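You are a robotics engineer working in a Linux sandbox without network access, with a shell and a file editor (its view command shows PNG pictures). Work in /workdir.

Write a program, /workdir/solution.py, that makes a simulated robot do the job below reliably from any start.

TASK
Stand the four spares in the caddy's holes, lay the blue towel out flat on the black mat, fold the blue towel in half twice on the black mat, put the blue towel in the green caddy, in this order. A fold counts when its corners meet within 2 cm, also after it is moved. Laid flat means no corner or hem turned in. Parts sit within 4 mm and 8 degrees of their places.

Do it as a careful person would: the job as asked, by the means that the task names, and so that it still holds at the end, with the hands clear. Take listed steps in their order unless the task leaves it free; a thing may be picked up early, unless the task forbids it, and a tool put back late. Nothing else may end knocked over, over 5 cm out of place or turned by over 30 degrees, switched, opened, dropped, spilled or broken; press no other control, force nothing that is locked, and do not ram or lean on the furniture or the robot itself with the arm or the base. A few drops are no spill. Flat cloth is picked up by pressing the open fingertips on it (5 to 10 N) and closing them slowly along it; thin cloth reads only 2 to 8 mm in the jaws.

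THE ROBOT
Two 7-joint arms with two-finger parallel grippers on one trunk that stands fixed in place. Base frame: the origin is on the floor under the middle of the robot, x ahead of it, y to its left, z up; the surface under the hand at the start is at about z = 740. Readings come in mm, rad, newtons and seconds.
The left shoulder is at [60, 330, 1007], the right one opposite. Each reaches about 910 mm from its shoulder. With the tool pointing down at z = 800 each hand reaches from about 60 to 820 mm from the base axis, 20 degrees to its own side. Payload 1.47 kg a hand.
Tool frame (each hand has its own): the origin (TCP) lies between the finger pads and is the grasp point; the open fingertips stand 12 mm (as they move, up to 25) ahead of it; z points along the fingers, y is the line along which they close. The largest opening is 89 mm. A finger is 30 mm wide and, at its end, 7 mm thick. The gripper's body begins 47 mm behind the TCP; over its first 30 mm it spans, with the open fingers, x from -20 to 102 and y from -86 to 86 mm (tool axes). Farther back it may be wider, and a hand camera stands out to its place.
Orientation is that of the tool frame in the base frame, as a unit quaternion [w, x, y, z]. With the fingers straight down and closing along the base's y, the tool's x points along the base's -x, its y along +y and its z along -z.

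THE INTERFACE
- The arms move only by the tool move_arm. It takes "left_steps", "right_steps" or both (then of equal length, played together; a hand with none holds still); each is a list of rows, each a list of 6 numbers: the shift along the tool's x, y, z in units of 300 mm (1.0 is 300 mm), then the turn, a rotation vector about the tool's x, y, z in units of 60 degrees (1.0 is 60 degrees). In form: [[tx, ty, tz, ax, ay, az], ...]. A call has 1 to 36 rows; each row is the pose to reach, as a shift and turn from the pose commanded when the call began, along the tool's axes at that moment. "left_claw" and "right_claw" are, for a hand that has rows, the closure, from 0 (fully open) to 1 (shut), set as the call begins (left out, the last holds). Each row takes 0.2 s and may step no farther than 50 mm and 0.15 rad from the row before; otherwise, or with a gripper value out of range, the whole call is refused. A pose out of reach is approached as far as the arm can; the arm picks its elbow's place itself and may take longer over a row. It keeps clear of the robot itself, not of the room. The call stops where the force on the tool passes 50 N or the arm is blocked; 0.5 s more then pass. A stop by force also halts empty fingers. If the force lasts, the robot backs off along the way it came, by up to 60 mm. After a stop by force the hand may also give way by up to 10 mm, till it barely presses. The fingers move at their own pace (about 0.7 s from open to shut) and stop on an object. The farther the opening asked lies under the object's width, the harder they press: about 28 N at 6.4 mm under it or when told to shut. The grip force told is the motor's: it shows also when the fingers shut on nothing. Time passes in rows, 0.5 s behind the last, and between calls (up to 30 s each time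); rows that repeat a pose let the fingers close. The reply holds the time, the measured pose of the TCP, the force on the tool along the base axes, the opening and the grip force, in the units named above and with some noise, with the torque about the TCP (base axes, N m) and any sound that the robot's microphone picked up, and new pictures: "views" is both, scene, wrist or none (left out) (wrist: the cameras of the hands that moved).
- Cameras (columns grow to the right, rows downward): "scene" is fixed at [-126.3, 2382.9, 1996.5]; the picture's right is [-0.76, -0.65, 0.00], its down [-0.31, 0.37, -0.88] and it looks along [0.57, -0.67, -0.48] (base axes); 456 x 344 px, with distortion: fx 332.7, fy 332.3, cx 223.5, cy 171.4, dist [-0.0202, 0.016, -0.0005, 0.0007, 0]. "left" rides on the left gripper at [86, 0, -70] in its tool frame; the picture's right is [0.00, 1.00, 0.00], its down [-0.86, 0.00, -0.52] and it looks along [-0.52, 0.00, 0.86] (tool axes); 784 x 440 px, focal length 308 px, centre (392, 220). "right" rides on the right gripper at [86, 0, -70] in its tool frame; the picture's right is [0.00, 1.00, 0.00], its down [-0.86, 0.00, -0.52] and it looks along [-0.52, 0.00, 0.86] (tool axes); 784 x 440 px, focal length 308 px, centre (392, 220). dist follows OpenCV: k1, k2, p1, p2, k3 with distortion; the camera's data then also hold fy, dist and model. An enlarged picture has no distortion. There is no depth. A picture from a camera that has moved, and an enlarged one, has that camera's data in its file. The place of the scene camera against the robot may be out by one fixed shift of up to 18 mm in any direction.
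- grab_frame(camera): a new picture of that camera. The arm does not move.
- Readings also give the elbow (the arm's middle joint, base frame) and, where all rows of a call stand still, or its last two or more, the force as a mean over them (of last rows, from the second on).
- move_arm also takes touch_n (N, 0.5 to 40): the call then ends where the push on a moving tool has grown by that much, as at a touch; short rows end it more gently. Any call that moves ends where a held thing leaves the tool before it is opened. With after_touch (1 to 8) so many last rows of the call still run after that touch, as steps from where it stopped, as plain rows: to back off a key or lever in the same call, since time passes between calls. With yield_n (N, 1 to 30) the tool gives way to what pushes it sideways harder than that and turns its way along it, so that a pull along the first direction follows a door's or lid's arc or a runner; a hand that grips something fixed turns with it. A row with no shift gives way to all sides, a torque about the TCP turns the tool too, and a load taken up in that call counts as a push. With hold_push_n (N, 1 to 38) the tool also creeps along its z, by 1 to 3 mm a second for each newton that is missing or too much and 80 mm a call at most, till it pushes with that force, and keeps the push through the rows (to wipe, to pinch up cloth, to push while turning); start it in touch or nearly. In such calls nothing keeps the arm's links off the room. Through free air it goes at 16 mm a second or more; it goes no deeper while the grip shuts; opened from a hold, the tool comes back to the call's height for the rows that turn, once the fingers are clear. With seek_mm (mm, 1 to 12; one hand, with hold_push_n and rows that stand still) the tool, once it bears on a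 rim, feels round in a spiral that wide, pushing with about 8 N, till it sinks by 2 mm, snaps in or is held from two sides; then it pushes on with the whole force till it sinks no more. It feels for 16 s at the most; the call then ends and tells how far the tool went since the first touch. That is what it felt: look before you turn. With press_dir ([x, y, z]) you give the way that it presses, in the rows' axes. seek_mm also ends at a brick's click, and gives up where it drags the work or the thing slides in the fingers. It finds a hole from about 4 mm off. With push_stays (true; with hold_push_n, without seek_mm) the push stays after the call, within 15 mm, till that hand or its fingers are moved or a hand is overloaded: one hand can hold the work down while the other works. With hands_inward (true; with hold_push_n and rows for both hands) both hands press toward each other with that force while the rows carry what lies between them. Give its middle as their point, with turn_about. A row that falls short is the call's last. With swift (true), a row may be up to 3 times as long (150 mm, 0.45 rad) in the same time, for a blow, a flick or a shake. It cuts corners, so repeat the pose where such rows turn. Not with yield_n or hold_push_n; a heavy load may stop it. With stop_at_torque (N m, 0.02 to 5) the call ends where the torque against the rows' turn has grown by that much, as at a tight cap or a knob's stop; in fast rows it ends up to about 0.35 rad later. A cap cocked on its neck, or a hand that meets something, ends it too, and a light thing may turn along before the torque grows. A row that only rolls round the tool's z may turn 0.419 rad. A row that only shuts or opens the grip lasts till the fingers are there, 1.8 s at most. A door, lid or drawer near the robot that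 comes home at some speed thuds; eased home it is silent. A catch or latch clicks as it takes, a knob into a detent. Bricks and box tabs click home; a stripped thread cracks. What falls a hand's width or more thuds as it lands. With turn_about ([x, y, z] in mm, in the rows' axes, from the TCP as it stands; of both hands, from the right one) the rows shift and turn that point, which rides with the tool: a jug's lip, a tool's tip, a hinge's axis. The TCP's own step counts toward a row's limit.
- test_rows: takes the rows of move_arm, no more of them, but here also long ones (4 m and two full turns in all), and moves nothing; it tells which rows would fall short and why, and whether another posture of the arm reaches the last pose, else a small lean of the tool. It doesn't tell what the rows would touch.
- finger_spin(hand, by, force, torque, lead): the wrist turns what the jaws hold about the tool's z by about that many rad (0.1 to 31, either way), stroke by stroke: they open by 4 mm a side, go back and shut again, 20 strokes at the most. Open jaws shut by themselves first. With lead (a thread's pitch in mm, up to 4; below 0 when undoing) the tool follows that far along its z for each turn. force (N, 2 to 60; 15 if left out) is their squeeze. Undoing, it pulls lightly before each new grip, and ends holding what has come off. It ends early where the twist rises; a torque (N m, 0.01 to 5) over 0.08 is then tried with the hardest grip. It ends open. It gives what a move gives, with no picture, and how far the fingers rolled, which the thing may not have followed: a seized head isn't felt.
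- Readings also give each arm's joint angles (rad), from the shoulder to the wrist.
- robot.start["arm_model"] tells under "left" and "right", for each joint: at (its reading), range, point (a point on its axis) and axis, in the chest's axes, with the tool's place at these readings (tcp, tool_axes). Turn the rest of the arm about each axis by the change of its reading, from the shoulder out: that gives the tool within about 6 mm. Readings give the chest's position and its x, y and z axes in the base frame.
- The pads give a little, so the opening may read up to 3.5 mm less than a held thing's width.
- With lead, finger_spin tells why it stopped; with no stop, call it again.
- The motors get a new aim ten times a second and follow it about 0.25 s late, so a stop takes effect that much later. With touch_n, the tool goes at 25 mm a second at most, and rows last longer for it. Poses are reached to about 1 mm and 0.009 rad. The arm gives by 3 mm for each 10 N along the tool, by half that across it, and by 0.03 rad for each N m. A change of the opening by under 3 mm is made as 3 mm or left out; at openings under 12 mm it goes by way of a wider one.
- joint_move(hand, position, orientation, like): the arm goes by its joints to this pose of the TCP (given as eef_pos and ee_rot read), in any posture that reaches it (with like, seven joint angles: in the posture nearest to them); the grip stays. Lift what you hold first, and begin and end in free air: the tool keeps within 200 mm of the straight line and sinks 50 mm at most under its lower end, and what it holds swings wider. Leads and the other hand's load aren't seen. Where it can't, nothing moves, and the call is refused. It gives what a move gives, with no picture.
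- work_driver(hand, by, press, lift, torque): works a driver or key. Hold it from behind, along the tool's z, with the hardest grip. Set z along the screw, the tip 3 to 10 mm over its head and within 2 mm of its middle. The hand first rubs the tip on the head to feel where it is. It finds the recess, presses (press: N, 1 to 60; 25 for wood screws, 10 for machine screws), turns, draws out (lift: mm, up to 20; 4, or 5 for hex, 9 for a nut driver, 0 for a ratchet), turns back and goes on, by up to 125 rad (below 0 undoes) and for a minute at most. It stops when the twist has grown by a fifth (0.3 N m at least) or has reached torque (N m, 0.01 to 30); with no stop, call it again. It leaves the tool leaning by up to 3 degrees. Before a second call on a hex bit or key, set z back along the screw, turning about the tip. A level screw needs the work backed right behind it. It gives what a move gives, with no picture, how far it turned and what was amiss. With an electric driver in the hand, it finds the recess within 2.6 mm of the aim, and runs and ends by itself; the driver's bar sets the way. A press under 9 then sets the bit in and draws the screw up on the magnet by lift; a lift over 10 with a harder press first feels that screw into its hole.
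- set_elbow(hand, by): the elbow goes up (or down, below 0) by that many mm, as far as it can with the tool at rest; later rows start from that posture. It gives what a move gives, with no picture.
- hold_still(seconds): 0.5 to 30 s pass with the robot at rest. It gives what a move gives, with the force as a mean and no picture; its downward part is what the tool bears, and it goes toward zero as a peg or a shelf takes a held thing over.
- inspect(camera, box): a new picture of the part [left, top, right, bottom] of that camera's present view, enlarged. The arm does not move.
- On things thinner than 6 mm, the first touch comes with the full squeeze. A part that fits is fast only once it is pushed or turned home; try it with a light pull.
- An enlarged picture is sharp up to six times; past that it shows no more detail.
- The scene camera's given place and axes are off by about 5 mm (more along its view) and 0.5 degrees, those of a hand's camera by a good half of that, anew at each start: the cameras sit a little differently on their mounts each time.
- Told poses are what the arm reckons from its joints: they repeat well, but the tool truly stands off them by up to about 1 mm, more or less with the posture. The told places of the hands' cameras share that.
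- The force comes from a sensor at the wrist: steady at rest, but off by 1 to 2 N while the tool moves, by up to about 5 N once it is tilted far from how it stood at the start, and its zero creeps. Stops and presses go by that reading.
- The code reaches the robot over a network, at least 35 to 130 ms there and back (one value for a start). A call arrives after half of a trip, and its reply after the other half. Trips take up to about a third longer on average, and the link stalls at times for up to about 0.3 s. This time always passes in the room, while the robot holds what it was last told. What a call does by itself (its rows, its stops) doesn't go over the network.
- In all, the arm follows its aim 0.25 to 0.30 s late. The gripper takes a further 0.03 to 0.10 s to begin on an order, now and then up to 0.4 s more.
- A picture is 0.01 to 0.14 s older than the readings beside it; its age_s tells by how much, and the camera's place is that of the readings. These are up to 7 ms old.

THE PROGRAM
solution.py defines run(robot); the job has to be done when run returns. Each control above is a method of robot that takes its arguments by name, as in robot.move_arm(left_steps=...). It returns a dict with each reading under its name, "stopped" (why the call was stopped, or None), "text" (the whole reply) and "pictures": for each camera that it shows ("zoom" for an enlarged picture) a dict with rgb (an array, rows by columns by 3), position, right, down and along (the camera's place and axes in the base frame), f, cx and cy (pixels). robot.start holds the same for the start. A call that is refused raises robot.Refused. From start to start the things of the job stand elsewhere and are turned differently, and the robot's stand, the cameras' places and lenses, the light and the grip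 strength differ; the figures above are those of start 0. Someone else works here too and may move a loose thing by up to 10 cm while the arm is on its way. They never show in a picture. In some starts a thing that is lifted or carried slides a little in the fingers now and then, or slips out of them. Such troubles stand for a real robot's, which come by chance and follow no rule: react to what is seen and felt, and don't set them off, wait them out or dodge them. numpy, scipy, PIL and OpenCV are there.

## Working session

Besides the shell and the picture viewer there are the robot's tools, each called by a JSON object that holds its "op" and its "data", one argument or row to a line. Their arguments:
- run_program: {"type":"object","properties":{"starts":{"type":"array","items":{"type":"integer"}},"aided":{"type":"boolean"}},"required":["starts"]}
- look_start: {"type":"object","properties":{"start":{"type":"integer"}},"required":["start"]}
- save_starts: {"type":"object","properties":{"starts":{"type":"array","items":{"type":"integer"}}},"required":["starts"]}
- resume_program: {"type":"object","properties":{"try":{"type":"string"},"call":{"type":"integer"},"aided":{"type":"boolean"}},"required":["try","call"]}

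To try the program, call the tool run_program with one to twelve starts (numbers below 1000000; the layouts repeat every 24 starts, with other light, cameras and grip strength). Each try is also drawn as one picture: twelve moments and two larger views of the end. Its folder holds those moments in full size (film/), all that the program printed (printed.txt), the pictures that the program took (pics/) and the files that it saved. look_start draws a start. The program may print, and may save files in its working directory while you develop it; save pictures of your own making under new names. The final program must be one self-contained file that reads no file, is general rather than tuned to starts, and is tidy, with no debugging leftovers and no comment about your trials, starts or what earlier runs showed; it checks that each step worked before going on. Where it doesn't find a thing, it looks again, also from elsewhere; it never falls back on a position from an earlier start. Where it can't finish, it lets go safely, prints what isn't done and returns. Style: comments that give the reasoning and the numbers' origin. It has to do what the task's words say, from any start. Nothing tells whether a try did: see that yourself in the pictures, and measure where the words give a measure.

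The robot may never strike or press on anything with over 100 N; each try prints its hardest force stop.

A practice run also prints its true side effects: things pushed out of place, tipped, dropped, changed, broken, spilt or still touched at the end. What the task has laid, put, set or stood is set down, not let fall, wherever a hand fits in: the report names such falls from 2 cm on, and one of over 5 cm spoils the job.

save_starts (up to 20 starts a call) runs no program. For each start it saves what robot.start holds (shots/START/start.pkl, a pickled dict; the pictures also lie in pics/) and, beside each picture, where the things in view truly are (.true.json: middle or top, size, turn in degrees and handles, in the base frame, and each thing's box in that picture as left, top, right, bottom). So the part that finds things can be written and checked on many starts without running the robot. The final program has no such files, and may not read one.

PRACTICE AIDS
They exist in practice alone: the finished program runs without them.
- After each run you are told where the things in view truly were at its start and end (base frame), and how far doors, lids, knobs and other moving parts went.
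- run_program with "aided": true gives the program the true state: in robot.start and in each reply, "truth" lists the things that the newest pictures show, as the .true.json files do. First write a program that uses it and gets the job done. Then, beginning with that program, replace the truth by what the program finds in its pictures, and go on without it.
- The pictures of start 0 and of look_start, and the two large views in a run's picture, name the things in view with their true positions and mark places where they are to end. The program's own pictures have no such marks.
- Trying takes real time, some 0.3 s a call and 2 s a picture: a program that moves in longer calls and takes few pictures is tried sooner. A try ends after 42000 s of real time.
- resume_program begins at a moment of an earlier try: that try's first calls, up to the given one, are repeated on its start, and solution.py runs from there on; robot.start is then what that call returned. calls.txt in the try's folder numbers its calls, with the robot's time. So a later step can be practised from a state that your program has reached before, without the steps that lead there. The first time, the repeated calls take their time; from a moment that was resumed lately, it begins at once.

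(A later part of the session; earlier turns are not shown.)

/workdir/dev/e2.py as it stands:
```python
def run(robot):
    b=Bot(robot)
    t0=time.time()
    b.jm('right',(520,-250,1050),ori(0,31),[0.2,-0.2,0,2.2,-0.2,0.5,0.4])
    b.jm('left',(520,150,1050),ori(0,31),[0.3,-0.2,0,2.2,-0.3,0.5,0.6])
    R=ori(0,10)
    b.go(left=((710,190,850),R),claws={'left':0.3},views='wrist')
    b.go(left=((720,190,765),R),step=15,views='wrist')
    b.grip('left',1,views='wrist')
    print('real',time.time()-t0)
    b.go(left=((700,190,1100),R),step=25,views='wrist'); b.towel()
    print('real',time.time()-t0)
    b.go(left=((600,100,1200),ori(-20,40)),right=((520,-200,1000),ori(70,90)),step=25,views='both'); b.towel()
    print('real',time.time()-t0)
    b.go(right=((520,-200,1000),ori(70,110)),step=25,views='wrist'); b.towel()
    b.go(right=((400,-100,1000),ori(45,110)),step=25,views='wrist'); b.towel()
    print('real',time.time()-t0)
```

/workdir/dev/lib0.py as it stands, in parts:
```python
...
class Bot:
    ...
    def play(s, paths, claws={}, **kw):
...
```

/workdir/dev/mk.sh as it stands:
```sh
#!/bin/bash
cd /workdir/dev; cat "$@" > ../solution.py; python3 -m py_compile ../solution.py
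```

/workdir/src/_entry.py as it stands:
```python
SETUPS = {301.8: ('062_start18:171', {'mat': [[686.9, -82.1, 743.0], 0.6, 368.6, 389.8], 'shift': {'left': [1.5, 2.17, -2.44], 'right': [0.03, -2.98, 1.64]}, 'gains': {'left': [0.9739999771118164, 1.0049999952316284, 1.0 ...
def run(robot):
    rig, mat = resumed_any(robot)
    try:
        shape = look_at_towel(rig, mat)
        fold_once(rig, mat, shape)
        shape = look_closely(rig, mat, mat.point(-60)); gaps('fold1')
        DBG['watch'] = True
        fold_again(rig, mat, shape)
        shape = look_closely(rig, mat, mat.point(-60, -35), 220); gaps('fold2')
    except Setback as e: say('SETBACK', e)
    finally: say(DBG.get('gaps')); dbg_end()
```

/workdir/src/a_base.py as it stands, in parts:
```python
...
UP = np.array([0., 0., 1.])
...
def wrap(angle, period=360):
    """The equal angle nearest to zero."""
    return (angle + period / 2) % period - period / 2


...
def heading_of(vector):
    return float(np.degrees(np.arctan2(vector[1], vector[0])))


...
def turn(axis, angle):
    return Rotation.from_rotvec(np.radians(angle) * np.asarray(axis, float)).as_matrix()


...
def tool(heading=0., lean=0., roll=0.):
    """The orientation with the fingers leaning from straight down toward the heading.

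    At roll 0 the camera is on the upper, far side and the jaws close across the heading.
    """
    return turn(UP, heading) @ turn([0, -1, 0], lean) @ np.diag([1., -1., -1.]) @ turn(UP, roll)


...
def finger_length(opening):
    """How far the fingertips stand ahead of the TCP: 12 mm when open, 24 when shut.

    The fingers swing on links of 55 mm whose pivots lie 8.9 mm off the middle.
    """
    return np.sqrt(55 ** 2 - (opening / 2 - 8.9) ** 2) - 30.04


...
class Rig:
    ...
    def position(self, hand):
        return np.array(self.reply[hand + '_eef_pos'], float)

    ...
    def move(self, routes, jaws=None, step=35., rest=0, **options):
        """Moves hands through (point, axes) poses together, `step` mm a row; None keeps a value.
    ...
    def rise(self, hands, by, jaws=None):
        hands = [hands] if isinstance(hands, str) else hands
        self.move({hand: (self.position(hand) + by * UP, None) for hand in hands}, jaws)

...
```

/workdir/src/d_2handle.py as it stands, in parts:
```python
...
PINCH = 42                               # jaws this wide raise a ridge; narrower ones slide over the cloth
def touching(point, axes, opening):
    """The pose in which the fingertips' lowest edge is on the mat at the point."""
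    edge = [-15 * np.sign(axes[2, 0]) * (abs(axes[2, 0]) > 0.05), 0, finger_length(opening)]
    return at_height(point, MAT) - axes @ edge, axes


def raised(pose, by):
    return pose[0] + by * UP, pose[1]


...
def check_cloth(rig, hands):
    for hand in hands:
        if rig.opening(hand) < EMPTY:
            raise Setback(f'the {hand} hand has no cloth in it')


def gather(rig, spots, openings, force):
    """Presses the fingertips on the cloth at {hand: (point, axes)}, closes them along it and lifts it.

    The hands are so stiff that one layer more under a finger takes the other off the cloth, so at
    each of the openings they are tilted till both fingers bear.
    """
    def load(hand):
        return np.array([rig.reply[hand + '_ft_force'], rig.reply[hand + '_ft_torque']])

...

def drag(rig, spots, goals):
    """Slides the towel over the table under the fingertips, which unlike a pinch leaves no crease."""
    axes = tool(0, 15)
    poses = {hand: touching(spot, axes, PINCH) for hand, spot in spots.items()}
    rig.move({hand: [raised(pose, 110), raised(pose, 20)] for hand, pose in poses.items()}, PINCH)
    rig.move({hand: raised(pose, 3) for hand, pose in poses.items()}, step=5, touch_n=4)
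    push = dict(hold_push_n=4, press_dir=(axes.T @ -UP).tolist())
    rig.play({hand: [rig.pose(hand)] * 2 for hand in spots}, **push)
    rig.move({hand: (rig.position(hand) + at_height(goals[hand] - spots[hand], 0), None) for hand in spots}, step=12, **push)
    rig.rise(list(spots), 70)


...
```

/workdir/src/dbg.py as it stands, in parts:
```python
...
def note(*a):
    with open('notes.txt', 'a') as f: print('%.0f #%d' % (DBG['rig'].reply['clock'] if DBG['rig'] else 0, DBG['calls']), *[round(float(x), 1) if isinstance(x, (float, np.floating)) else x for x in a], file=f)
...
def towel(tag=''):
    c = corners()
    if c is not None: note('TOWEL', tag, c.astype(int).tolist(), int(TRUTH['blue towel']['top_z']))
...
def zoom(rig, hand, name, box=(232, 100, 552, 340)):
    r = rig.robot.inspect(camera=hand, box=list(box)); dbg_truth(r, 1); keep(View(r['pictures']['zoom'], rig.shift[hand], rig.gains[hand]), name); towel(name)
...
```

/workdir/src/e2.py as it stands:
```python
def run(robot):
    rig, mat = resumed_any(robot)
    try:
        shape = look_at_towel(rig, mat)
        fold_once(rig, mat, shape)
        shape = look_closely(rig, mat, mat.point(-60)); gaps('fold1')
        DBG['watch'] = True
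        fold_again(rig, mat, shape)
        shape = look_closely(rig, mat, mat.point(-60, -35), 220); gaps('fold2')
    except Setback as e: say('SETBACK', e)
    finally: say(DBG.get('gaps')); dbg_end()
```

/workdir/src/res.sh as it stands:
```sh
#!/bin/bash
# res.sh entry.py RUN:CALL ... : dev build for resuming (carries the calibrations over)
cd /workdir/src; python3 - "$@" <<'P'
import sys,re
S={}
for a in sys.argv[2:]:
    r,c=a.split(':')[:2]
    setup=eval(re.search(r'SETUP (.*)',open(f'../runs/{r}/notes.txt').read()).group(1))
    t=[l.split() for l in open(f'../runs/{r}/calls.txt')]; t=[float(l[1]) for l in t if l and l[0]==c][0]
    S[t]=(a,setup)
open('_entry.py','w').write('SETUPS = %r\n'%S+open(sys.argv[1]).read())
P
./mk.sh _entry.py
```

```bash
cd /workdir/src; cat b_find.py c_spares.py
```

```text
# ---------------------------------------------------------------------------------- finding things

# rings: (radius, height) of the coloured part of the body. hole: its width in the caddy's block.
# grip: how far above its foot a spare is taken, near its top so that the fingers clear the block.
Spare = namedtuple('Spare', 'name colour width height rings hole grip')
TUBE = Spare('tube spanner', None, 22, 70, ((11, 0), (11, 70)), 23.3, 60)
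POT = Spare('grease pot', 'blue', 41, 54, ((20, 7), (20.5, 54)), 41.3, 48)
CARTON = Spare('plug carton', 'yellow', 24, 75, ((17, 0), (17, 75)), 25.5, 63)
PHIAL = Spare('oil phial', 'orange', 32, 84, ((16, 0), (16, 61), (11, 67)), 33.4, 59)
# The narrow gaps between the holes suit this order best.
SPARES = (TUBE, POT, CARTON, PHIAL)

# foot: the middle of the bottom face. heading: of a side if it stands, of its top if it lies.
# misfit: how far (mm) the outline seen is from the one expected.
Place = namedtuple('Place', 'foot heading lying misfit')
Caddy = namedtuple('Caddy', 'box block holes')   # the box heads toward the block's end


def find_mat(view):
    """The mat is the large patch darker than the table (0.6 times as bright) and without colour."""
    grid = np.stack(np.meshgrid(np.arange(400., 1000, 2), np.arange(-500., 400, 2), [MAT]), -1)[:, :, 0]
    pixels = view.pixels(grid)
    grey, saturation = sample(view.grey, pixels), sample(view.saturation, pixels)
    plain = view.inside(pixels) & (saturation < 0.2)
    ahead = plain & (pixels[..., 1] < 250)         # the fingers begin below this row
    limit = cv2.threshold(grey[ahead].clip(0, 255).astype(np.uint8), 0, 255, cv2.THRESH_OTSU)[0]
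    level = np.median(grey[ahead & (grey < limit)])
    found = patches(opened(plain & (grey < 1.28 * level) & (grey > 0.72 * level), 15), 150 ** 2)
    if found:
        mat = Box.around((found[0] - .5) * 2 + grid[0, 0, :2])
        if area_of(found[0]) * 4 > 0.7 * mat.length * mat.width:
            return mat


def white_balance(view, area):
    """The gains that make an area grey on the whole."""
    grid = [area.point(ahead * area.length, left * area.width)
            for ahead in np.linspace(-0.2, 0.4, 20) for left in np.linspace(-0.4, 0.4, 30)]
    pixels = view.pixels(grid)
    columns, rows = pixels[view.inside(pixels)].astype(int).T
    colour = np.median(view.rgb[rows, columns], 0)
    return colour.mean() / colour


def find_caddy(view):
    """The green tray, and the wooden block across one end of it."""
    green = opened(view.mask('green'), 2)
    found = patches(cv2.dilate(green, np.ones((3, 3))), 2000)
    if not found or not view.inside(found[0]).all():
        return None
    box = Box.around(view.on_level(found[0], CADDY_RIM))
    if box.width > box.length:
        box = Box.around(view.on_level(found[0], CADDY_RIM), box.heading + 90)
    rows, columns = np.nonzero(opened(view.mask('wood') & (view.saturation < COLOURS['orange'][2])))
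    wood = view.on_level(np.c_[columns, rows] + .5, BLOCK_TOP)
    wood = wood[box.holds(wood)]
    if len(wood) < 200:
        return None
    if np.median(box.local(wood)[:, 0]) < 0:
        box = box._replace(heading=wrap(box.heading + 180))
    # The block takes up the last 60 mm of the tray.
    return Caddy(box, Box(box.point(box.length / 2 - 32), box.heading, 60, box.width), {})


def outline_of(spare, width, heading, count=32):
    """Points along the outline of a spare's cross-section, or of its hole."""
    ring = circle(width / 2, count)
    if spare is CARTON:
        ring = (ring * (width / 2) / np.abs(ring).max(1, keepdims=True)) @ turn(UP, -heading)[:2, :2]
    return np.c_[ring, np.zeros(count)]


def contrast(view, image, centres, outer, inner):
    """How much higher the image is on the outer outline than on the inner, all the way round.

    It is the mean of the two weakest of eight sectors, so a mere arc of an edge does not count.
    """
    step = sample(image, view.pixels(centres[:, None] + outer)) - sample(image, view.pixels(centres[:, None] + inner))
    return np.sort(step.reshape(len(centres), 8, -1).mean(2), 1)[:, :2].mean(1)


def best_spot(score, box, z, step=1.5):
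    """Where in the box the score is highest: first on a grid, then to a fifth of a millimetre."""
    def grid(reach_ahead, reach_left, step):
        ahead, left = np.meshgrid(np.arange(-reach_ahead, reach_ahead, step), np.arange(-reach_left, reach_left, step))
        return np.c_[ahead.ravel(), left.ravel(), 0 * left.ravel()] @ turn(UP, -box.heading)

    spots = box.point(z=z) + grid(box.length / 2, box.width / 2, step)
    spots = spots[score(spots).argmax()] + grid(3, 3, 0.2)
    scores = score(spots)
    return spots[scores >= scores.max() - 0.1 * abs(scores.max())].mean(0), scores.max()


def find_hole(view, caddy, spare):
    """The middle of the spare's hole: the spot with wood all round an outline of its size."""
    wood = np.log(view.rgb[..., 0] + 10)          # the block's top is redder and lighter than any hole
    outer, inner = (outline_of(spare, spare.hole + more, caddy.box.heading) for more in (3, -3))
    hole, score = best_spot(lambda spots: contrast(view, wood, spots, outer, inner), caddy.block, BLOCK_TOP)
    DBG['hole'] = score  #DBG
    return hole if score > 0.25 else None


def body_points(spare, foot, heading, lying):
    """Points on the rims of a spare's coloured body."""
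    if spare is CARTON:
        section = circle(1, 4, 45)
    else:
        section = circle(1, 24)
    points = np.vstack([np.c_[radius * section, np.full(len(section), z)] for radius, z in spare.rings])
    return foot + points @ (turn(UP, heading) @ turn([0, 1, 0], 90 * lying)).T


def middle_of(spare, place):
    return place.foot + spare.height / 2 * (toward(place.heading) if place.lying else UP)


def fit_body(view, spare, pixels):
    """The standing or lying place whose outline matches that of these pixels best.

    Convex outlines are compared by how far they reach in each of 24 directions.
    """
    ways = circle(1, 24)
    reach = (pixels @ ways.T).max(0) + 0.5
    rough = view.on_level((pixels.min(0) + pixels.max(0)) / 2, MAT + 25)
    scale = (view.eye[2] - MAT - 25) / view.focal
    places = []
    for lying, heading in ((False, 0), (False, 45), (True, 0), (True, 60), (True, 120)):
        def place_of(values):
            foot = at_height(values, MAT)
            if lying:
                foot += spare.width / 2 * UP - spare.height / 2 * toward(values[2])
            return foot, values[2], lying

        def misfit(values):
            return scale * ((view.pixels(body_points(spare, *place_of(values))) @ ways.T).max(0) - reach)

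        fit = least_squares(misfit, [*rough[:2], heading], loss='soft_l1', diff_step=None, max_nfev=25)
        places.append(Place(*place_of(fit.x), float(np.sqrt(np.mean(fit.fun ** 2)))))
    return min(places, key=lambda place: place.misfit)


def find_tube(view, area):
    """A standing tube shows as a bright ring round a dark bore."""
    light = np.log(view.grey + 10)
    ring, bore, beside = (outline_of(TUBE, width, 0, 16) for width in (20, 13, 27))

    def score(spots):
        return np.minimum(contrast(view, light, spots, ring, bore), contrast(view, light, spots, ring, beside) + 0.3)

    top, strength = best_spot(score, area, MAT + TUBE.height, 2)
    DBG['tube'] = strength  #DBG
    return Place(at_height(top, MAT), 0., False, 0.) if strength > 0.35 else None


def find_spare(view, spare, area):
    """The spare's place within the area, or None."""
    if spare is TUBE:
        return find_tube(view, area)
    # The label parts a body's colour into pieces, which 25 mm of closing join again.
    mask = opened(view.mask(spare.colour), 2)
    gap = int(25 * view.focal / (view.eye[2] - MAT)) | 1
    joined = cv2.dilate(mask, cv2.getStructuringElement(cv2.MORPH_ELLIPSE, (gap, gap))) if spare is PHIAL else mask
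    count, labels = cv2.connectedComponents(cv2.dilate(joined, np.ones((5, 5))))
    places = []
    for label in range(1, count):
        rows, columns = np.nonzero(mask & (labels == label))
        pixels = np.c_[columns, rows] + .5
        size = len(pixels) * ((view.eye[2] - MAT - 30) / view.focal) ** 2
        if 150 < size < 9000 and area.holds(view.on_level(pixels.mean(0), MAT + 30)):
            places.append(fit_body(view, spare, pixels))
    return min((place for place in places if place.misfit < 12), key=lambda place: place.misfit, default=None)


# ---------------------------------------------------------------------------------- the bench

# From 430 mm up a camera takes in 600 by 1100 mm; its fingers hide only what is nearer than x = 540.
LOOKOUT = {hand: np.array([600., 200. * SIDE[hand], MAT + 430]) for hand in HANDS}
# Other viewpoints, as offsets from the first.
ELSEWHERE = np.array([[0, 0, 0], [70, 0, -40], [-40, 90, -20], [50, 170, -50], [40, -110, -30]], float)


def park(rig, hand):
    """Draws a hand back toward its shoulder, out of the other's way."""
    rig.move({hand: (np.array([450., 330. * SIDE[hand] - 60 * (hand == 'right') * SIDE[hand], 1120.]), tool(0, LOOK_DOWN))})


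def look_from(rig, hand, eye, axes=tool(0, LOOK_DOWN), jaws=None):
    rig.move({hand: looking(eye, axes)}, jaws, rest=1)
    return rig.view(hand)


def search(rig, finder, what):
    """Applies a finder to the right camera's view of the bench, from one place after another."""
    for offset in ELSEWHERE:
        found = finder(look_from(rig, 'right', LOOKOUT['right'] + offset, jaws=WIDE))
        if found is not None:
            return found
    raise Setback(f'{what} is not to be seen')


def set_up(rig):
    """Brings both cameras over the bench, calibrates them and returns the mat."""
    for hand in HANDS:
        rig.posture(hand, looking(LOOKOUT[hand]))
    views = {hand: rig.view(hand) for hand in HANDS}
    for hand in HANDS:
        rig.calibrate(hand, [View(rig.robot.start['pictures'][hand]), views[hand]])
    park(rig, 'left')
    # The bench as a whole is grey enough to find the mat by; the mat then gives the exact balance.
    rig.gains['right'] = white_balance(views['right'], around(LOOKOUT['right'] + [90, 150, 0], 400))
    mat = search(rig, find_mat, 'the mat')
    rig.gains = {hand: white_balance(views[hand], mat) for hand in HANDS}
    note('SETUP', repr(dict(mat=[mat.centre.round(1).tolist(), *np.round(mat[1:], 1).tolist()], shift={h: v.round(2).tolist() for h, v in rig.shift.items()}, gains={h: v.round(3).tolist() for h, v in rig.gains.items()})))  #DBG
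    return mat


# ---------------------------------------------------------------------------------- the spares

LEAN = 25                     # with this lean the arm reaches the block, and the camera sees the hole
CLEAR = MAT + 135             # at this height of the TCP the fingers pass over every standing spare
ROOM = 14                     # the jaws open this much wider than a spare to go down round it


def clearance(point, axes, opening, others):
    """The least gap between the gripper and other spares, given as {spare: place}."""
    # A finger is 8 mm thick at its tip and its links stand out more and more toward the body.
    shell = [(x, side * (opening / 2 + out), z) for side in (1, -1) for x in (-15, 0, 15)
             for z, out in ((20, 0), (20, 8), (0, 9), (-12, 14), (-25, 24), (-40, 40))]
    shell += [(x, y, z) for x in (-20, 20, 60, 102) for y in range(-60, 61, 30) for z in (-47, -77)]
    shell = point + np.array(shell) @ axes.T
    gap = 50.
    for spare, place in others.items():
        way = toward(place.heading) if place.lying else UP
        along = (shell - place.foot) @ way
        beside = np.linalg.norm(shell - place.foot - along[:, None] * way, axis=1) - spare.rings[-1][0] - 3 * (spare is PHIAL)
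        gap = min(gap, np.maximum(beside, np.maximum(along - spare.height, -along)).min())
    return gap


def grasp_of(spare, place, heading):
    """The spare is held by the ends of the pads, 14 mm ahead of the TCP."""
    axes = tool(heading, LEAN)
    return place.foot + spare.grip * UP - 14 * axes[:, 2], axes


def best_heading(rig, spare, place, others):
    """The heading that leaves the fingers most room, else the easiest, and that room."""
    easy = bearing('right', place.foot) / 2
    if spare is CARTON:
        headings = [wrap(place.heading, 90) + quarter for quarter in (-90, 0, 90)]
    else:
        headings = range(-40, 81, 10)
    rooms = {heading: clearance(*grasp_of(spare, place, heading), spare.width + ROOM, others)
             for heading in headings
             if -50 <= heading <= 85 and rig.reaches('right', grasp_of(spare, place, heading))}
    if not rooms:
        return easy, -50.
    heading = max(rooms, key=lambda heading: min(rooms[heading], 12) - 0.05 * abs(heading - easy))
    return heading, rooms[heading]


def pick(rig, spare, place, others):
    """Grips a standing spare. It is looked at again from close by, as it may have been moved."""
    heading = best_heading(rig, spare, place, others)[0]
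    for _ in range(3):
        axes = tool(heading, LEAN)
        view = look_from(rig, 'right', at_height(place.foot, CLEAR + 100), axes, spare.width + ROOM)
        seen = find_spare(view, spare, around(place.foot, 90))
        if seen is None or seen.lying:
            raise Setback(f'the {spare.name} no longer stands where it stood')
        moved, place = distance(seen.foot, place.foot), seen
        heading = best_heading(rig, spare, place, others)[0]
        if moved < 8:
            break
    point, axes = grasp_of(spare, place, heading)
    rig.move({'right': (at_height(point, CLEAR), axes)})
    rig.move({'right': (point, axes)}, step=5, touch_n=4)
    if rig.stopped:
        raise Setback(f'a finger met something beside the {spare.name}')
    seen = find_spare(rig.view('right'), spare, around(place.foot, 30))
    if seen is None or distance(seen.foot, place.foot) > 5:
        raise Setback(f'the {spare.name} is not between the fingers')
    return place, close_on(rig, spare, place.foot)


def close_on(rig, spare, point):
    """Closes the jaws; returns where the given point of the spare then is in the tool's frame."""
    # 3 mm under the width holds firmly and spares the carton.
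    rig.grip('right', spare.width - 3)
    check_held(rig, spare)
    held = rig.axes('right').T @ (point - rig.position('right'))
    return held * [1, 0, 1]                        # the jaws have centred it


def check_held(rig, spare):
    if not -1.8 < rig.opening('right') - spare.width < 3:
        raise Setback(f'the {spare.name} is not in the jaws')


def lower_to_touch(rig, depth, force=3):
    rig.move({'right': (rig.position('right') - depth * UP, None)}, step=4, touch_n=force)


def insert(rig, spare, held, caddy):
    """Carries the held spare to its hole and lets it down to the caddy's floor; returns the hole."""
    # The carton has to be square to its hole. The tube's is next to the wall, which the wrist
    # keeps off by leaning toward it.
    axes = tool(caddy.box.heading - 20 * (spare is TUBE), LEAN)

    def over(point, z):
        return at_height(point, z) - axes @ held, axes

    def foot():
        return rig.position('right') + rig.axes('right') @ held

    high = MAT + PHIAL.height + 10
    front = -55 * toward(caddy.box.heading)
    hole = caddy.holes[spare]
    rig.rise('right', high - foot()[2])
    rig.move({'right': [over(hole + front, high), over(hole + front, BLOCK_TOP + 25)]}, rest=2)
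    check_held(rig, spare)
    hole = find_hole(rig.view('right'), Caddy(caddy.box, around(hole, 24), None), spare)
    if hole is None:
        return None
    rig.move({'right': [over(hole, BLOCK_TOP + 25), over(hole, BLOCK_TOP + 12)]}, rest=1)
    # The arm misses a pose by up to 1 mm and half a degree, and the hole is only 0.7 mm wider a side.
    rig.move({'right': (rig.position('right') + at_height(hole, BLOCK_TOP + 12) - foot(), None)}, rest=1)
    lower_to_touch(rig, foot()[2] - CADDY_FLOOR + 1.5)
    note('first touch', spare.name, foot() - hole, rig.opening('right'))  #DBG
    if rig.stopped and foot()[2] > CADDY_FLOOR + 6:
        check_held(rig, spare)
        rig.play({'right': [rig.pose('right')] * 4}, hold_push_n=6, seek_mm=4,
                 press_dir=(rig.axes('right').T @ -UP).tolist())
        note('seek', foot() - hole, str(rig.stopped)[30:100])  #DBG
    check_held(rig, spare)
    # It may have slid in the jaws, so half of the hole's depth is taken as being in.
    return hole if foot()[2] < BLOCK_TOP - 14 else None


def let_go(rig, spare, room=5):
    """Opens just enough to be free, as the gaps beside a seated spare are 14 mm, and draws off."""
    rig.grip('right', spare.width + room)
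    rig.move({'right': (at_height(rig.position('right'), CLEAR + 5), None)}, step=25)


def put_back(rig, spare, held, pose):
    """Stands the held spare where it was taken from, so that it can be gripped afresh."""
    high = pose[0][2] + PHIAL.height + 10
    rig.move({'right': [(at_height(rig.position('right'), high), None), (at_height(pose[0], high), pose[1]),
                        (pose[0] + 20 * UP, None)]})
    lower_to_touch(rig, 30)
    let_go(rig, spare, ROOM)


def seat(rig, spare, place, others, caddy):
    place, held = pick(rig, spare, place, others)
    taken = rig.pose('right')
    hole = insert(rig, spare, held, caddy)
    if hole is None:
        put_back(rig, spare, held, taken)
        raise Setback(f'the {spare.name} did not go into its hole')
    let_go(rig, spare)
    # From straight above only its top shows, and that has to lie over the hole.
    view = look_from(rig, 'right', at_height(hole, CLEAR + 108), tool(caddy.box.heading - 20 * (spare is TUBE), LEAN))
    seen = find_spare(view, spare, around(hole, 36))
    note('seated', spare.name, seen and (seen.foot - hole, seen.lying, seen.misfit))  #DBG
    if seen is None or seen.lying or distance(seen.foot[:2], hole[:2]) > 5:
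        keep(view, 'not seated')  #DBG
        raise Setback(f'the {spare.name} does not stand in its hole')


def survey_holes(rig):
    """Finds the caddy and, from close above its block, the holes that are empty."""
    caddy = search(rig, find_caddy, 'the caddy')
    view = look_from(rig, 'right', caddy.block.point(-40, 10, CLEAR + 125))
    holes = {spare: find_hole(view, caddy, spare) for spare in SPARES}
    return caddy._replace(holes={spare: hole for spare, hole in holes.items() if hole is not None})


def survey_spares(rig, mat, caddy, wanted):
    """Where the wanted spares are. They may have been moved 100 mm, or have fallen into the caddy."""
    area = mat._replace(length=mat.length + 40, width=mat.width + 160)
    places = {}

    def finder(view):
        for spare in wanted:
            place = places.get(spare) or find_spare(view, spare, area)
            if place:
                places[spare] = place
        keep(view, 'survey', [middle_of(s, p) for s, p in places.items()], true=False)  #DBG
        return places if len(places) == len(wanted) else None

    try:
        return search(rig, finder, 'a spare')
    except Setback:
        return places


def stand_spares(rig, mat):
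    """Seats one spare after another; returns the names of those that it could not."""
    wanted, caddy = list(SPARES), None
    for _ in range(16):
        try:
            caddy = caddy or survey_holes(rig)
            places = survey_spares(rig, mat, caddy, wanted)
            others = {spare: {s: p for s, p in places.items() if s is not spare} for spare in places}
            ready = [spare for spare in wanted if spare in places and spare in caddy.holes]
            if not ready:
                raise Setback('no spare with an empty hole is to be seen')
            # Take the first in order round which the fingers have 4 mm, else the one with most room.
            spare = max(ready, key=lambda s: min(best_heading(rig, s, places[s], others[s])[1], 4) - 50 * places[s].lying)
            seat(rig, spare, places[spare], others[spare], caddy)
            wanted.remove(spare)
        except Setback as setback:
            print(f'Trying again: {setback}.')
            caddy = None
            rig.grip('right', min(rig.opening('right') + 8, WIDE))
            rig.move({'right': (at_height(rig.position('right'), max(CLEAR + 40, rig.position('right')[2])), None)})
        if not wanted:
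            break
    return [spare.name for spare in wanted]
```

```bash
cd /workdir/dev; cat tc.py; python3 tc.py 063 . 4 420
```

```text
import sys,glob,cv2,pickle,numpy as np,re
# tc.py RUNGLOB name-regex cols size [slice]: kept pictures, one row per run, cropped round the blue
ds=sorted((d for g in sys.argv[1].split(',') for d in glob.glob(f'/workdir/runs/{g}*')),key=lambda d:(d.split('_')[0],int(d.split('start')[-1]))); cols=int(sys.argv[3]); W=int(sys.argv[4]); H=W*3//4; ims=[]
for d in ds:
    try: names=[l[0] for l in pickle.load(open(d+'/log.pkl','rb'))]
    except Exception: continue
    ps=[(d+'/top%03d.png'%(i+1),n,i+1) for i,n in enumerate(names) if re.search(sys.argv[2],n)]
    if len(sys.argv)>5: ps=eval('ps[%s]'%sys.argv[5])
    for p,n,i in ps:
        im=cv2.imread(p)
        if im.shape[:2]==(440,784) and n in('towel','flat','folded'): im=im[0:300,190:590]
        k=min(W/im.shape[1],H/im.shape[0]); im=cv2.resize(im,None,fx=k,fy=k,interpolation=cv2.INTER_AREA)
        o=np.zeros((H,W,3),np.uint8); o[:min(H,im.shape[0]),:min(W,im.shape[1])]=im[:H,:W]
        cv2.putText(o,'%s/%d %s'%(d.split('start')[-1],i,n),(5,H-6),0,0.5,(0,255,255)); ims.append(o)
    while len(ims)%cols and len(ps)>1: ims.append(np.zeros((H,W,3),np.uint8))
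while len(ims)%cols: ims.append(ims[0]*0)
cv2.imwrite('/tmp/a.png',np.vstack([np.hstack(ims[i:i+cols]) for i in range(0,len(ims),cols)])); print(len(ims))
12
```

View /tmp/a.png

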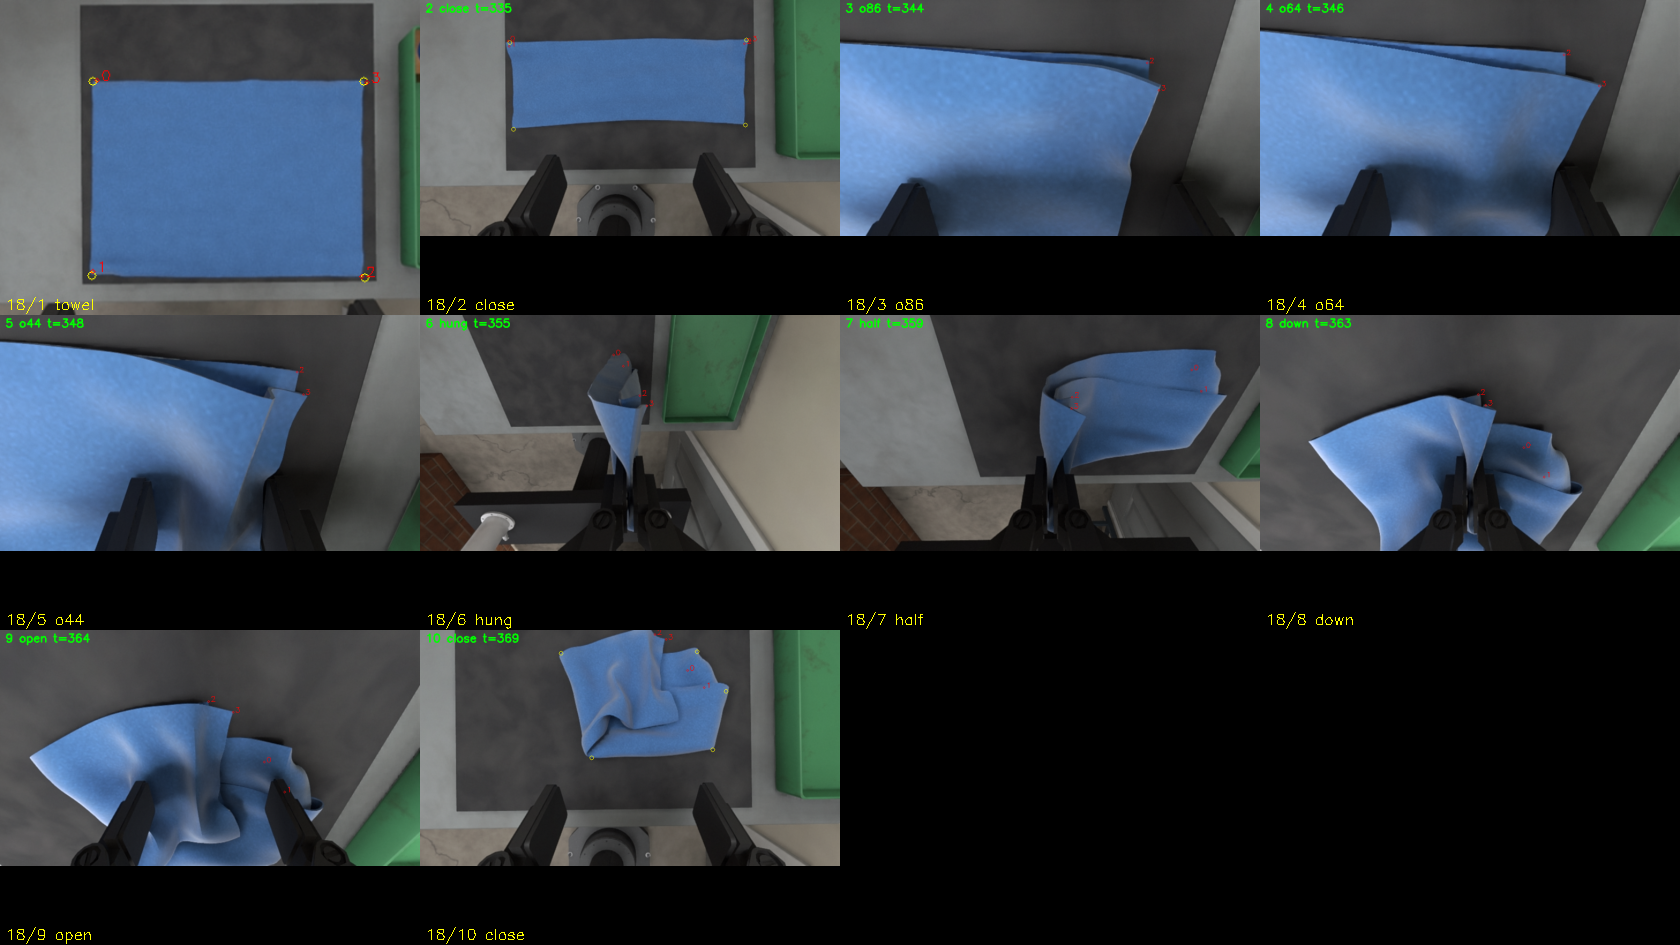

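```bash
cd /workdir/dev; cat lib2.py | head -70; for f in e2[0-9].py e3[0-3].py; do echo "== $f"; grep -n -i -E "scrape|pinch" $f | cut -c1-230 | head -5; done
```

```text
OTHER={'left':'right','right':'left'}
def rays(c,uv):
    uv=np.asarray(uv,float)
    r=np.array(c['along'])+((uv[...,0]-c['cx'])/c['f'])[...,None]*np.array(c['right'])+((uv[...,1]-c['cy'])/c['f'])[...,None]*np.array(c['down'])
    return r/np.linalg.norm(r,axis=-1,keepdims=True)
def meet(lines):
    A=np.zeros((3,3)); y=np.zeros(3)
    for o,r in lines:
        M=np.eye(3)-np.outer(r,r); A+=M; y+=M@o
    p=np.linalg.solve(A,y)
    return p,max(np.linalg.norm(np.cross(p-o,r)) for o,r in lines)
def lowest_ray(c,H,d,name=''):
    o=np.array(c['position']); m=cv2.morphologyEx(blue(c['rgb']).astype(np.uint8),cv2.MORPH_OPEN,np.ones((2,2)))
    v,u=np.nonzero(m); r=rays(c,np.c_[u,v]+.5); P=o+r*(((H-o)@d)/(r@d))[:,None]
    ok=(np.abs((P-H)@np.cross(UP,d))<130)&(r@d>0.2)
    m[v[~ok],u[~ok]]=0
    n,lab,st,_=cv2.connectedComponentsWithStats(m); k=1+st[1:,4].argmax()
    sel=lab[v,u]==k; z=np.where(sel,P[:,2],9e9); low=z<z.min()+2
    im=c['rgb'][:,:,::-1].copy(); cv2.circle(im,(int(u[low].mean()),int(v[low].mean())),5,(0,0,255),1)
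    _n[0]+=1; cv2.putText(im,'%d %s'%(_n[0],name),(10,20),0,0.6,(0,255,0)); cv2.imwrite('top%02d.png'%_n[0],im)
    return (o,unit(r[low].mean(0))),P[low].mean(0)
def eye(c,R): return np.array(c,float)-R@np.array([86,0,-70.]),R
def take_lowest(b,h):
    g=OTHER[h]; H=b.pos(g)+15*b.rot(g)[:,2]; th=bearing(h,H); d=rz(th)[:,0]; R=ori(th,85); side=-SIDE[h]*rz(th)[:,1]
    c=b.go(**{h:eye(H-250*d-[0,0,170],R)},claws={h:0},views='wrist')['pictures'][h]
    l1,t=lowest_ray(c,H,d,'v1'); print('  t1',t)
    t=l1[0]+(t-l1[0])*0.75
    p=t-190*d+55*side+[0,0,50]; R=ori(bearing(h,p),88)
    c=b.go(**{h:eye(p,R)},views='wrist')['pictures'][h]
    l2,t2=lowest_ray(c,H,d,'v2'); R=ori(th,95)
    t,e=meet([l1,l2]); print('  t2',t2,t,'%.1f'%e)
    c=b.go(**{h:(t-75*d+[0,0,10],R)},views='wrist')['pictures'][h]
    l3,t3=lowest_ray(c,H,d,'v3'); t,e=meet([l2,l3]); print('  t3',t,'%.1f'%e,meet([l1,l2,l3])); b.towel()
    c=b.go(**{h:(t+[0,0,10],R)},step=25,views='wrist')['pictures'][h]; lowest_ray(c,H,d,'in')
    c=b.grip(h,1,n=1,views='wrist')['pictures'][h]; lowest_ray(c,H,d,'shut')
    return H[2]-t[2]
def shake(b,hs,n=3,amp=110):
    b.play({h:[(b.pos(h)+[0,0,dz],b.rot(h)) for dz in [-amp,-amp,0,0]*n] for h in hs},swift=True)
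def stretch(b,far,f=2.0):
    u=unit(b.pos('left')-b.pos('right')); D=np.linalg.norm(b.pos('left')-b.pos('right')); k=(far-D)/2
    b.go(left=(b.pos('left')+k*u,None),right=(b.pos('right')-k*u,None),step=5,touch_n=f)
    D=np.linalg.norm(b.pos('left')-b.pos('right')); print('  span %.0f'%D,b.opening('left'),b.opening('right')); return D
def pinch2(b,h,xy,R,o=40,push=6,zt=743,views='none',steps=1):
    low=tip(o)*-R[2,2]+15*abs(R[2,0])
    c=np.array([*xy,zt],float); p=c-tip(o)*R[:,2]; p[2]=zt+low
    b.go(**{h:[(p+[0,0,45],R),(p+[0,0,8],R)]},claws={h:claw(o)},views=views)
    t=b.last['clock']
    for k in range(0,steps+1):
        r=b.play({h:[(b.pos(h),b.rot(h))]*2},{h:claw(o*(1-k/steps))},hold_push_n=push,views=views if k==steps else 'none')
        print('   k%d o %.1f f %.1f z %.1f F %s t %.1f'%(k,b.opening(h),r[h+'_grip_force'],b.pos(h)[2]-tip(max(b.opening(h),0)),b.force(h),r['clock']-t))
    return p
def close(b,h,xy,name='',w=60):
    c=b.last.get('pictures',{}).get(h) or b.cam[h]
    u,v=proj(c,[*xy,750]); z=b.zoom(h,[max(0,u-w*1.29),max(0,v-w),min(784,u+w*1.29),min(440,v+w)]); o=z['rgb'][:,:,::-1].copy()
    _n[0]+=1; cv2.putText(o,'%d %s'%(_n[0],name),(10,20),0,0.6,(0,255,0)); cv2.imwrite('top%02d.png'%_n[0],o)
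def keep(c,name=''):
    o=c['rgb'][:,:,::-1].copy(); _n[0]+=1; cv2.putText(o,'%d %s'%(_n[0],name),(10,20),0,0.6,(0,255,0)); cv2.imwrite('top%02d.png'%_n[0],o)
def at(xy,R,o=0,z=743):
    """TCP place that puts the fingertips' lowest edge at height z over xy"""
    t=tip(o); e=R@np.array([-15*np.sign(R[2,0]) if abs(R[2,0])>0.05 else 0,0,t])
    return np.array([xy[0],xy[1],z],float)-e
def look(b,h,xy,name):
    c=b.go(**{h:eye([xy[0]-50,xy[1],880],ori(bearing(h,xy),45))},claws={h:0},views='wrist')['pictures'][h]; keep(c,name); b.towel()
def pinchN(b,spots,o=44,push=9,zt=743):
    P={h:at(xy,R,o,zt) for h,(xy,R) in spots.items()}
    b.go(**{h:[(P[h]+[0,0,60],spots[h][1]),(P[h]+[0,0,8],spots[h][1])] for h in spots},claws={h:claw(o) for h in spots})
    for oo in (o,0):
        r=b.play({h:[(b.pos(h),b.rot(h))]*2 for h in spots},{h:claw(oo) for h in spots},hold_push_n=push,views='wrist' if oo==0 else 'none')
        print('  t=%.1f'%r['clock'],[(h,b.opening(h),b.pos(h).round(1).tolist(),b.force(h).tolist()) for h in spots],r['stopped'])
== e20.py
6:    r=pinchN(b,{'left':((668,64),RL),'right':((669,-238),RR)}); keep(r['pictures']['left'],'L'); 
== e21.py
5:    r=pinchN(b,{'right':((659,-85),R)},o=52); keep(r['pictures']['right'],'pinched'); 
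== e22.py
5:    r=pinchN(b,{'right':((670,-85),R)},o=86,push=12); keep(r['pictures']['right'],'pinched'); b.towel()
== e23.py
5:    scrape(b,'right',(650,-263),(0,1),R,[(86,-6,4),(64,8,4),(44,20,4),(24,30,5),(0,40,6)])
== e24.py
== e25.py
== e26.py
5:    r=pinchN(b,{'right':((604,-85),R)},o=64,push=9); keep(r['pictures']['right'],'pinched'); b.towel()
== e27.py
5:    r=pinchN(b,{'right':((593,-85),R)},o=84,push=9); keep(r['pictures']['right'],'pinched'); b.towel()
== e28.py
6:    r=pinchN(b,{'left':((668,64),RL),'right':((669,-238),RR)})
== e29.py
== e30.py
8:    scrape(b,'right',(626,-67),(0,-1),R,[(86,-6,6),(44,20,6),(0,40,8)])
== e31.py
== e32.py
4:    scrape(b,'right',(626,-67),(0,-1),R,[(86,-6,6),(64,8,6),(44,20,6),(0,40,8)])
== e33.py
```

```bash
cd /workdir/src; python3 - <<'P'
s=open('d_2handle.py').read()
a=s.index('def gather('); b=s.index('def drag(')
new='''def gather(rig, spots, openings, force, still=np.zeros(3)):
    """Presses the fingertips on the cloth at {hand: (point, axes)}, closes them along it and lifts it.

    The hands are so stiff that one layer more under a finger takes the other off the cloth, so at
    each of the openings they are tilted till both fingers bear. With `still`, the way from the TCP
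    to one finger, the hand moves so that this finger stays where it is.
    """
    def load(hand):
        return np.array([rig.reply[hand + '_ft_force'], rig.reply[hand + '_ft_torque']])

    def press(opening, tilts, shift=0):
        rig.play({hand: [(rig.position(hand) + shift * still, rig.axes(hand) @ turn([1, 0, 0], tilt))] * 2
                  for hand, tilt in tilts.items()}, opening, hold_push_n=force)

    poses = {hand: touching(*spot, openings[0]) for hand, spot in spots.items()}
    rig.move({hand: [raised(pose, 110), raised(pose, 35)] for hand, pose in poses.items()}, openings[0], rest=2)
    free = {hand: load(hand) for hand in poses}
    rig.move({hand: raised(pose, 4) for hand, pose in poses.items()}, step=5, touch_n=force - 2)
    for opening, narrower in zip(openings, [*openings[1:], 0]):
        tilts = dict.fromkeys(poses, 0.)
        for _ in range(6 if opening > 35 else 1):
            press(opening, tilts)
            for hand, tilt in tilts.items():
                push, torque = (load(hand) - free[hand]) @ rig.axes(hand)
                # Where the push acts: -1 and 1 are the two fingertips.
                where = (1000 * torque[0] + finger_length(opening) * push[1]) / max(-push[2], 2) / (opening / 2 + 3.5)
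                tilt = -tilt / 2 if tilt * where < 0 else np.sign(where) * (abs(tilt) or 65 / opening)
                tilts[hand] = tilt * (abs(where) > 0.6)
                DBG.setdefault('lv', []).append('%s%.1f' % (hand[0], where))  #DBG
            if not any(tilts.values()):
                break
        note('level', opening, *DBG.pop('lv'), *[rig.axes(h)[2, 1] * 57.3 for h in poses], *[rig.position(h) for h in poses])  #DBG
        if opening in DBG.get('watch', ()): zoom(rig, list(poses)[0], 'o%d' % opening)  #DBG
        if still.any():
            press(None, dict.fromkeys(poses, 0.), (opening - narrower) / 2)
    press(0, dict.fromkeys(poses, 0.))
    rig.rise(list(spots), 40)
    note('pinch', [rig.opening(hand) for hand in spots]); towel('pinched')  #DBG
    check_cloth(rig, spots)


def pinch(rig, spots):
    """Takes up the top layer as a ridge."""
    gather(rig, spots, [PINCH], 8)


def scrape(rig, edge, inward, layers=2, wide=78):
    """Takes up all layers at an edge with the right hand: one finger pushes the edge along the mat."""
    heading = wrap(heading_of(inward) - 90, 180)
    axes = turn(np.cross(inward, UP), 1.5 * layers) @ tool(heading)
    gather(rig, {'right': (edge + (wide / 2 - 7) * inward, axes)}, range(wide, 10, -10), 6, inward)


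'''
open('d_2handle.py','w').write(s[:a]+new+s[b:])
P
sed -i "s/DBG\['watch'\] = True/DBG['watch'] = (78, 58, 38, 18)/" e2.py; ./res.sh e2.py 062_start18:171
```

```text
(no output)
```

{"op": "resume_program", "data": {
  "try": "062_start18",
  "call": 171,
  "aided": true
}}

```text
start 18: the program ran to its end; ended at 388 s after 59 calls; force stops 0; side effects: none; picture: runs/064_start18/film.png
truly, at the start (base frame, mm): grease pot middle [747.0, -139.0, 770.0], turned -97.0 degrees; oil phial middle [660.0, -145.0, 785.0], turned -76.0 degrees; plug carton middle [686.0, -212.0, 780.0], turned -85.0 degrees; tube spanner middle [609.0, -142.0, 778.0], turned -120.0 degrees; blue towel middle [727.0, 218.0, 759.0], its own corners [[699.0, 221.0, 741.0], [672.0, 152.0, 765.0], [665.0, 182.0, 772.0], [830.0, 277.0, 741.0]], 23% lying open; black mat top [690.0, -85.0, 743.0], turned -90.0 degrees; green caddy top [648.0, -405.0, 744.0], turned -90.0 degrees; green caddy middle [675.0, -405.0, 757.0], turned -90.0 degrees
truly, at the end (base frame, mm): grease pot middle [795.0, -340.0, 771.0], turned -107.0 degrees; oil phial middle [796.0, -392.0, 786.0], turned -84.0 degrees; plug carton middle [795.0, -434.0, 781.0], turned -89.0 degrees; tube spanner middle [795.0, -473.0, 779.0], turned -150.0 degrees; blue towel middle [664.0, -123.0, 751.0], its own corners [[693.0, -187.0, 744.0], [690.0, -221.0, 755.0], [740.0, -179.0, 744.0], [746.0, -177.0, 745.0]], 29% lying open; black mat top [690.0, -85.0, 743.0], turned -90.0 degrees; green caddy top [648.0, -405.0, 744.0], turned -90.0 degrees; green caddy middle [675.0, -405.0, 757.0], turned -90.0 degrees
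388 [('fold1', 13), ('fold2', 71)]
388 real 1011.6
```

```bash
cd /workdir/dev; cat ../runs/064_start18/notes.txt | tail -n +8; python3 tc.py 064 . 4 420 1:
```

```text
335 #20 TOWEL  [[697, 95, 760], [690, 96, 757], [701, -260, 745], [699, -260, 758]] 760
335 #20 box Box(centre=array([639.7, -80.4, 743. ]), heading=1.0236999988555908, length=137.40811157226562, width=377.3761901855469)
335 #20 GAP fold1 13.2 [[0, 177, 5], [-6, 178, 2], [4, -177, -10], [2, -177, 3]]
343 #25 level 78 r-0.8 r-0.7 r-0.3 -1.6 [ 643.  -237.4  759.9]
343 #26 TOWEL o78 [[697, 95, 760], [690, 96, 757], [701, -260, 745], [699, -260, 758]] 760
345 #28 level 68 r-0.1 -1.3 [ 644.3 -235.8  762.7]
348 #30 level 58 r0.1 -1.4 [ 644.5 -227.8  765.2]
348 #31 TOWEL o58 [[699, 92, 760], [691, 96, 756], [701, -259, 745], [699, -258, 759]] 760
350 #33 level 48 r0.3 -1.8 [ 644.5 -222.1  767.1]
357 #37 level 38 r1.1 r-0.8 r0.1 -2.4 [ 644.5 -217.3  768.3]
357 #38 TOWEL o38 [[699, 92, 760], [691, 96, 756], [694, -241, 744], [696, -243, 746]] 762
364 #40 level 28 r0.4 -2.6 [ 644.5 -211.8  768.8]
366 #42 level 18 r0.8 -2.6 [ 644.3 -206.9  769.6]
366 #43 TOWEL o18 [[699, 92, 760], [691, 96, 756], [680, -241, 749], [685, -240, 752]] 774
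370 #46 pinch [4.0]
370 #46 TOWEL pinched [[699, 90, 761], [692, 94, 758], [679, -229, 777], [679, -231, 781]] 809
373 #48 TOWEL hung [[691, -170, 771], [691, -192, 766], [679, -254, 1061], [680, -254, 1064]] 1093
377 #50 TOWEL half [[693, -187, 744], [690, -220, 757], [676, -50, 866], [677, -50, 869]] 898
377 #50 end [ 691.5 -203.5  750.5]
381 #52 TOWEL down [[693, -187, 744], [690, -220, 758], [733, -180, 750], [734, -181, 753]] 783
382 #54 TOWEL open [[693, -187, 744], [690, -221, 755], [740, -179, 744], [746, -177, 745]] 781
388 #59 TOWEL  [[693, -187, 744], [690, -221, 755], [740, -179, 744], [746, -177, 745]] 779
388 #59 box Box(centre=array([ 659.2, -124.6,  743. ]), heading=0.27417048811912537, length=160.58099365234375, width=205.4242706298828)
388 #59 GAP fold2 71.9 [[-24, 4, -3], [-27, -30, 8], [22, 12, -3], [28, 14, -2]]
12
```

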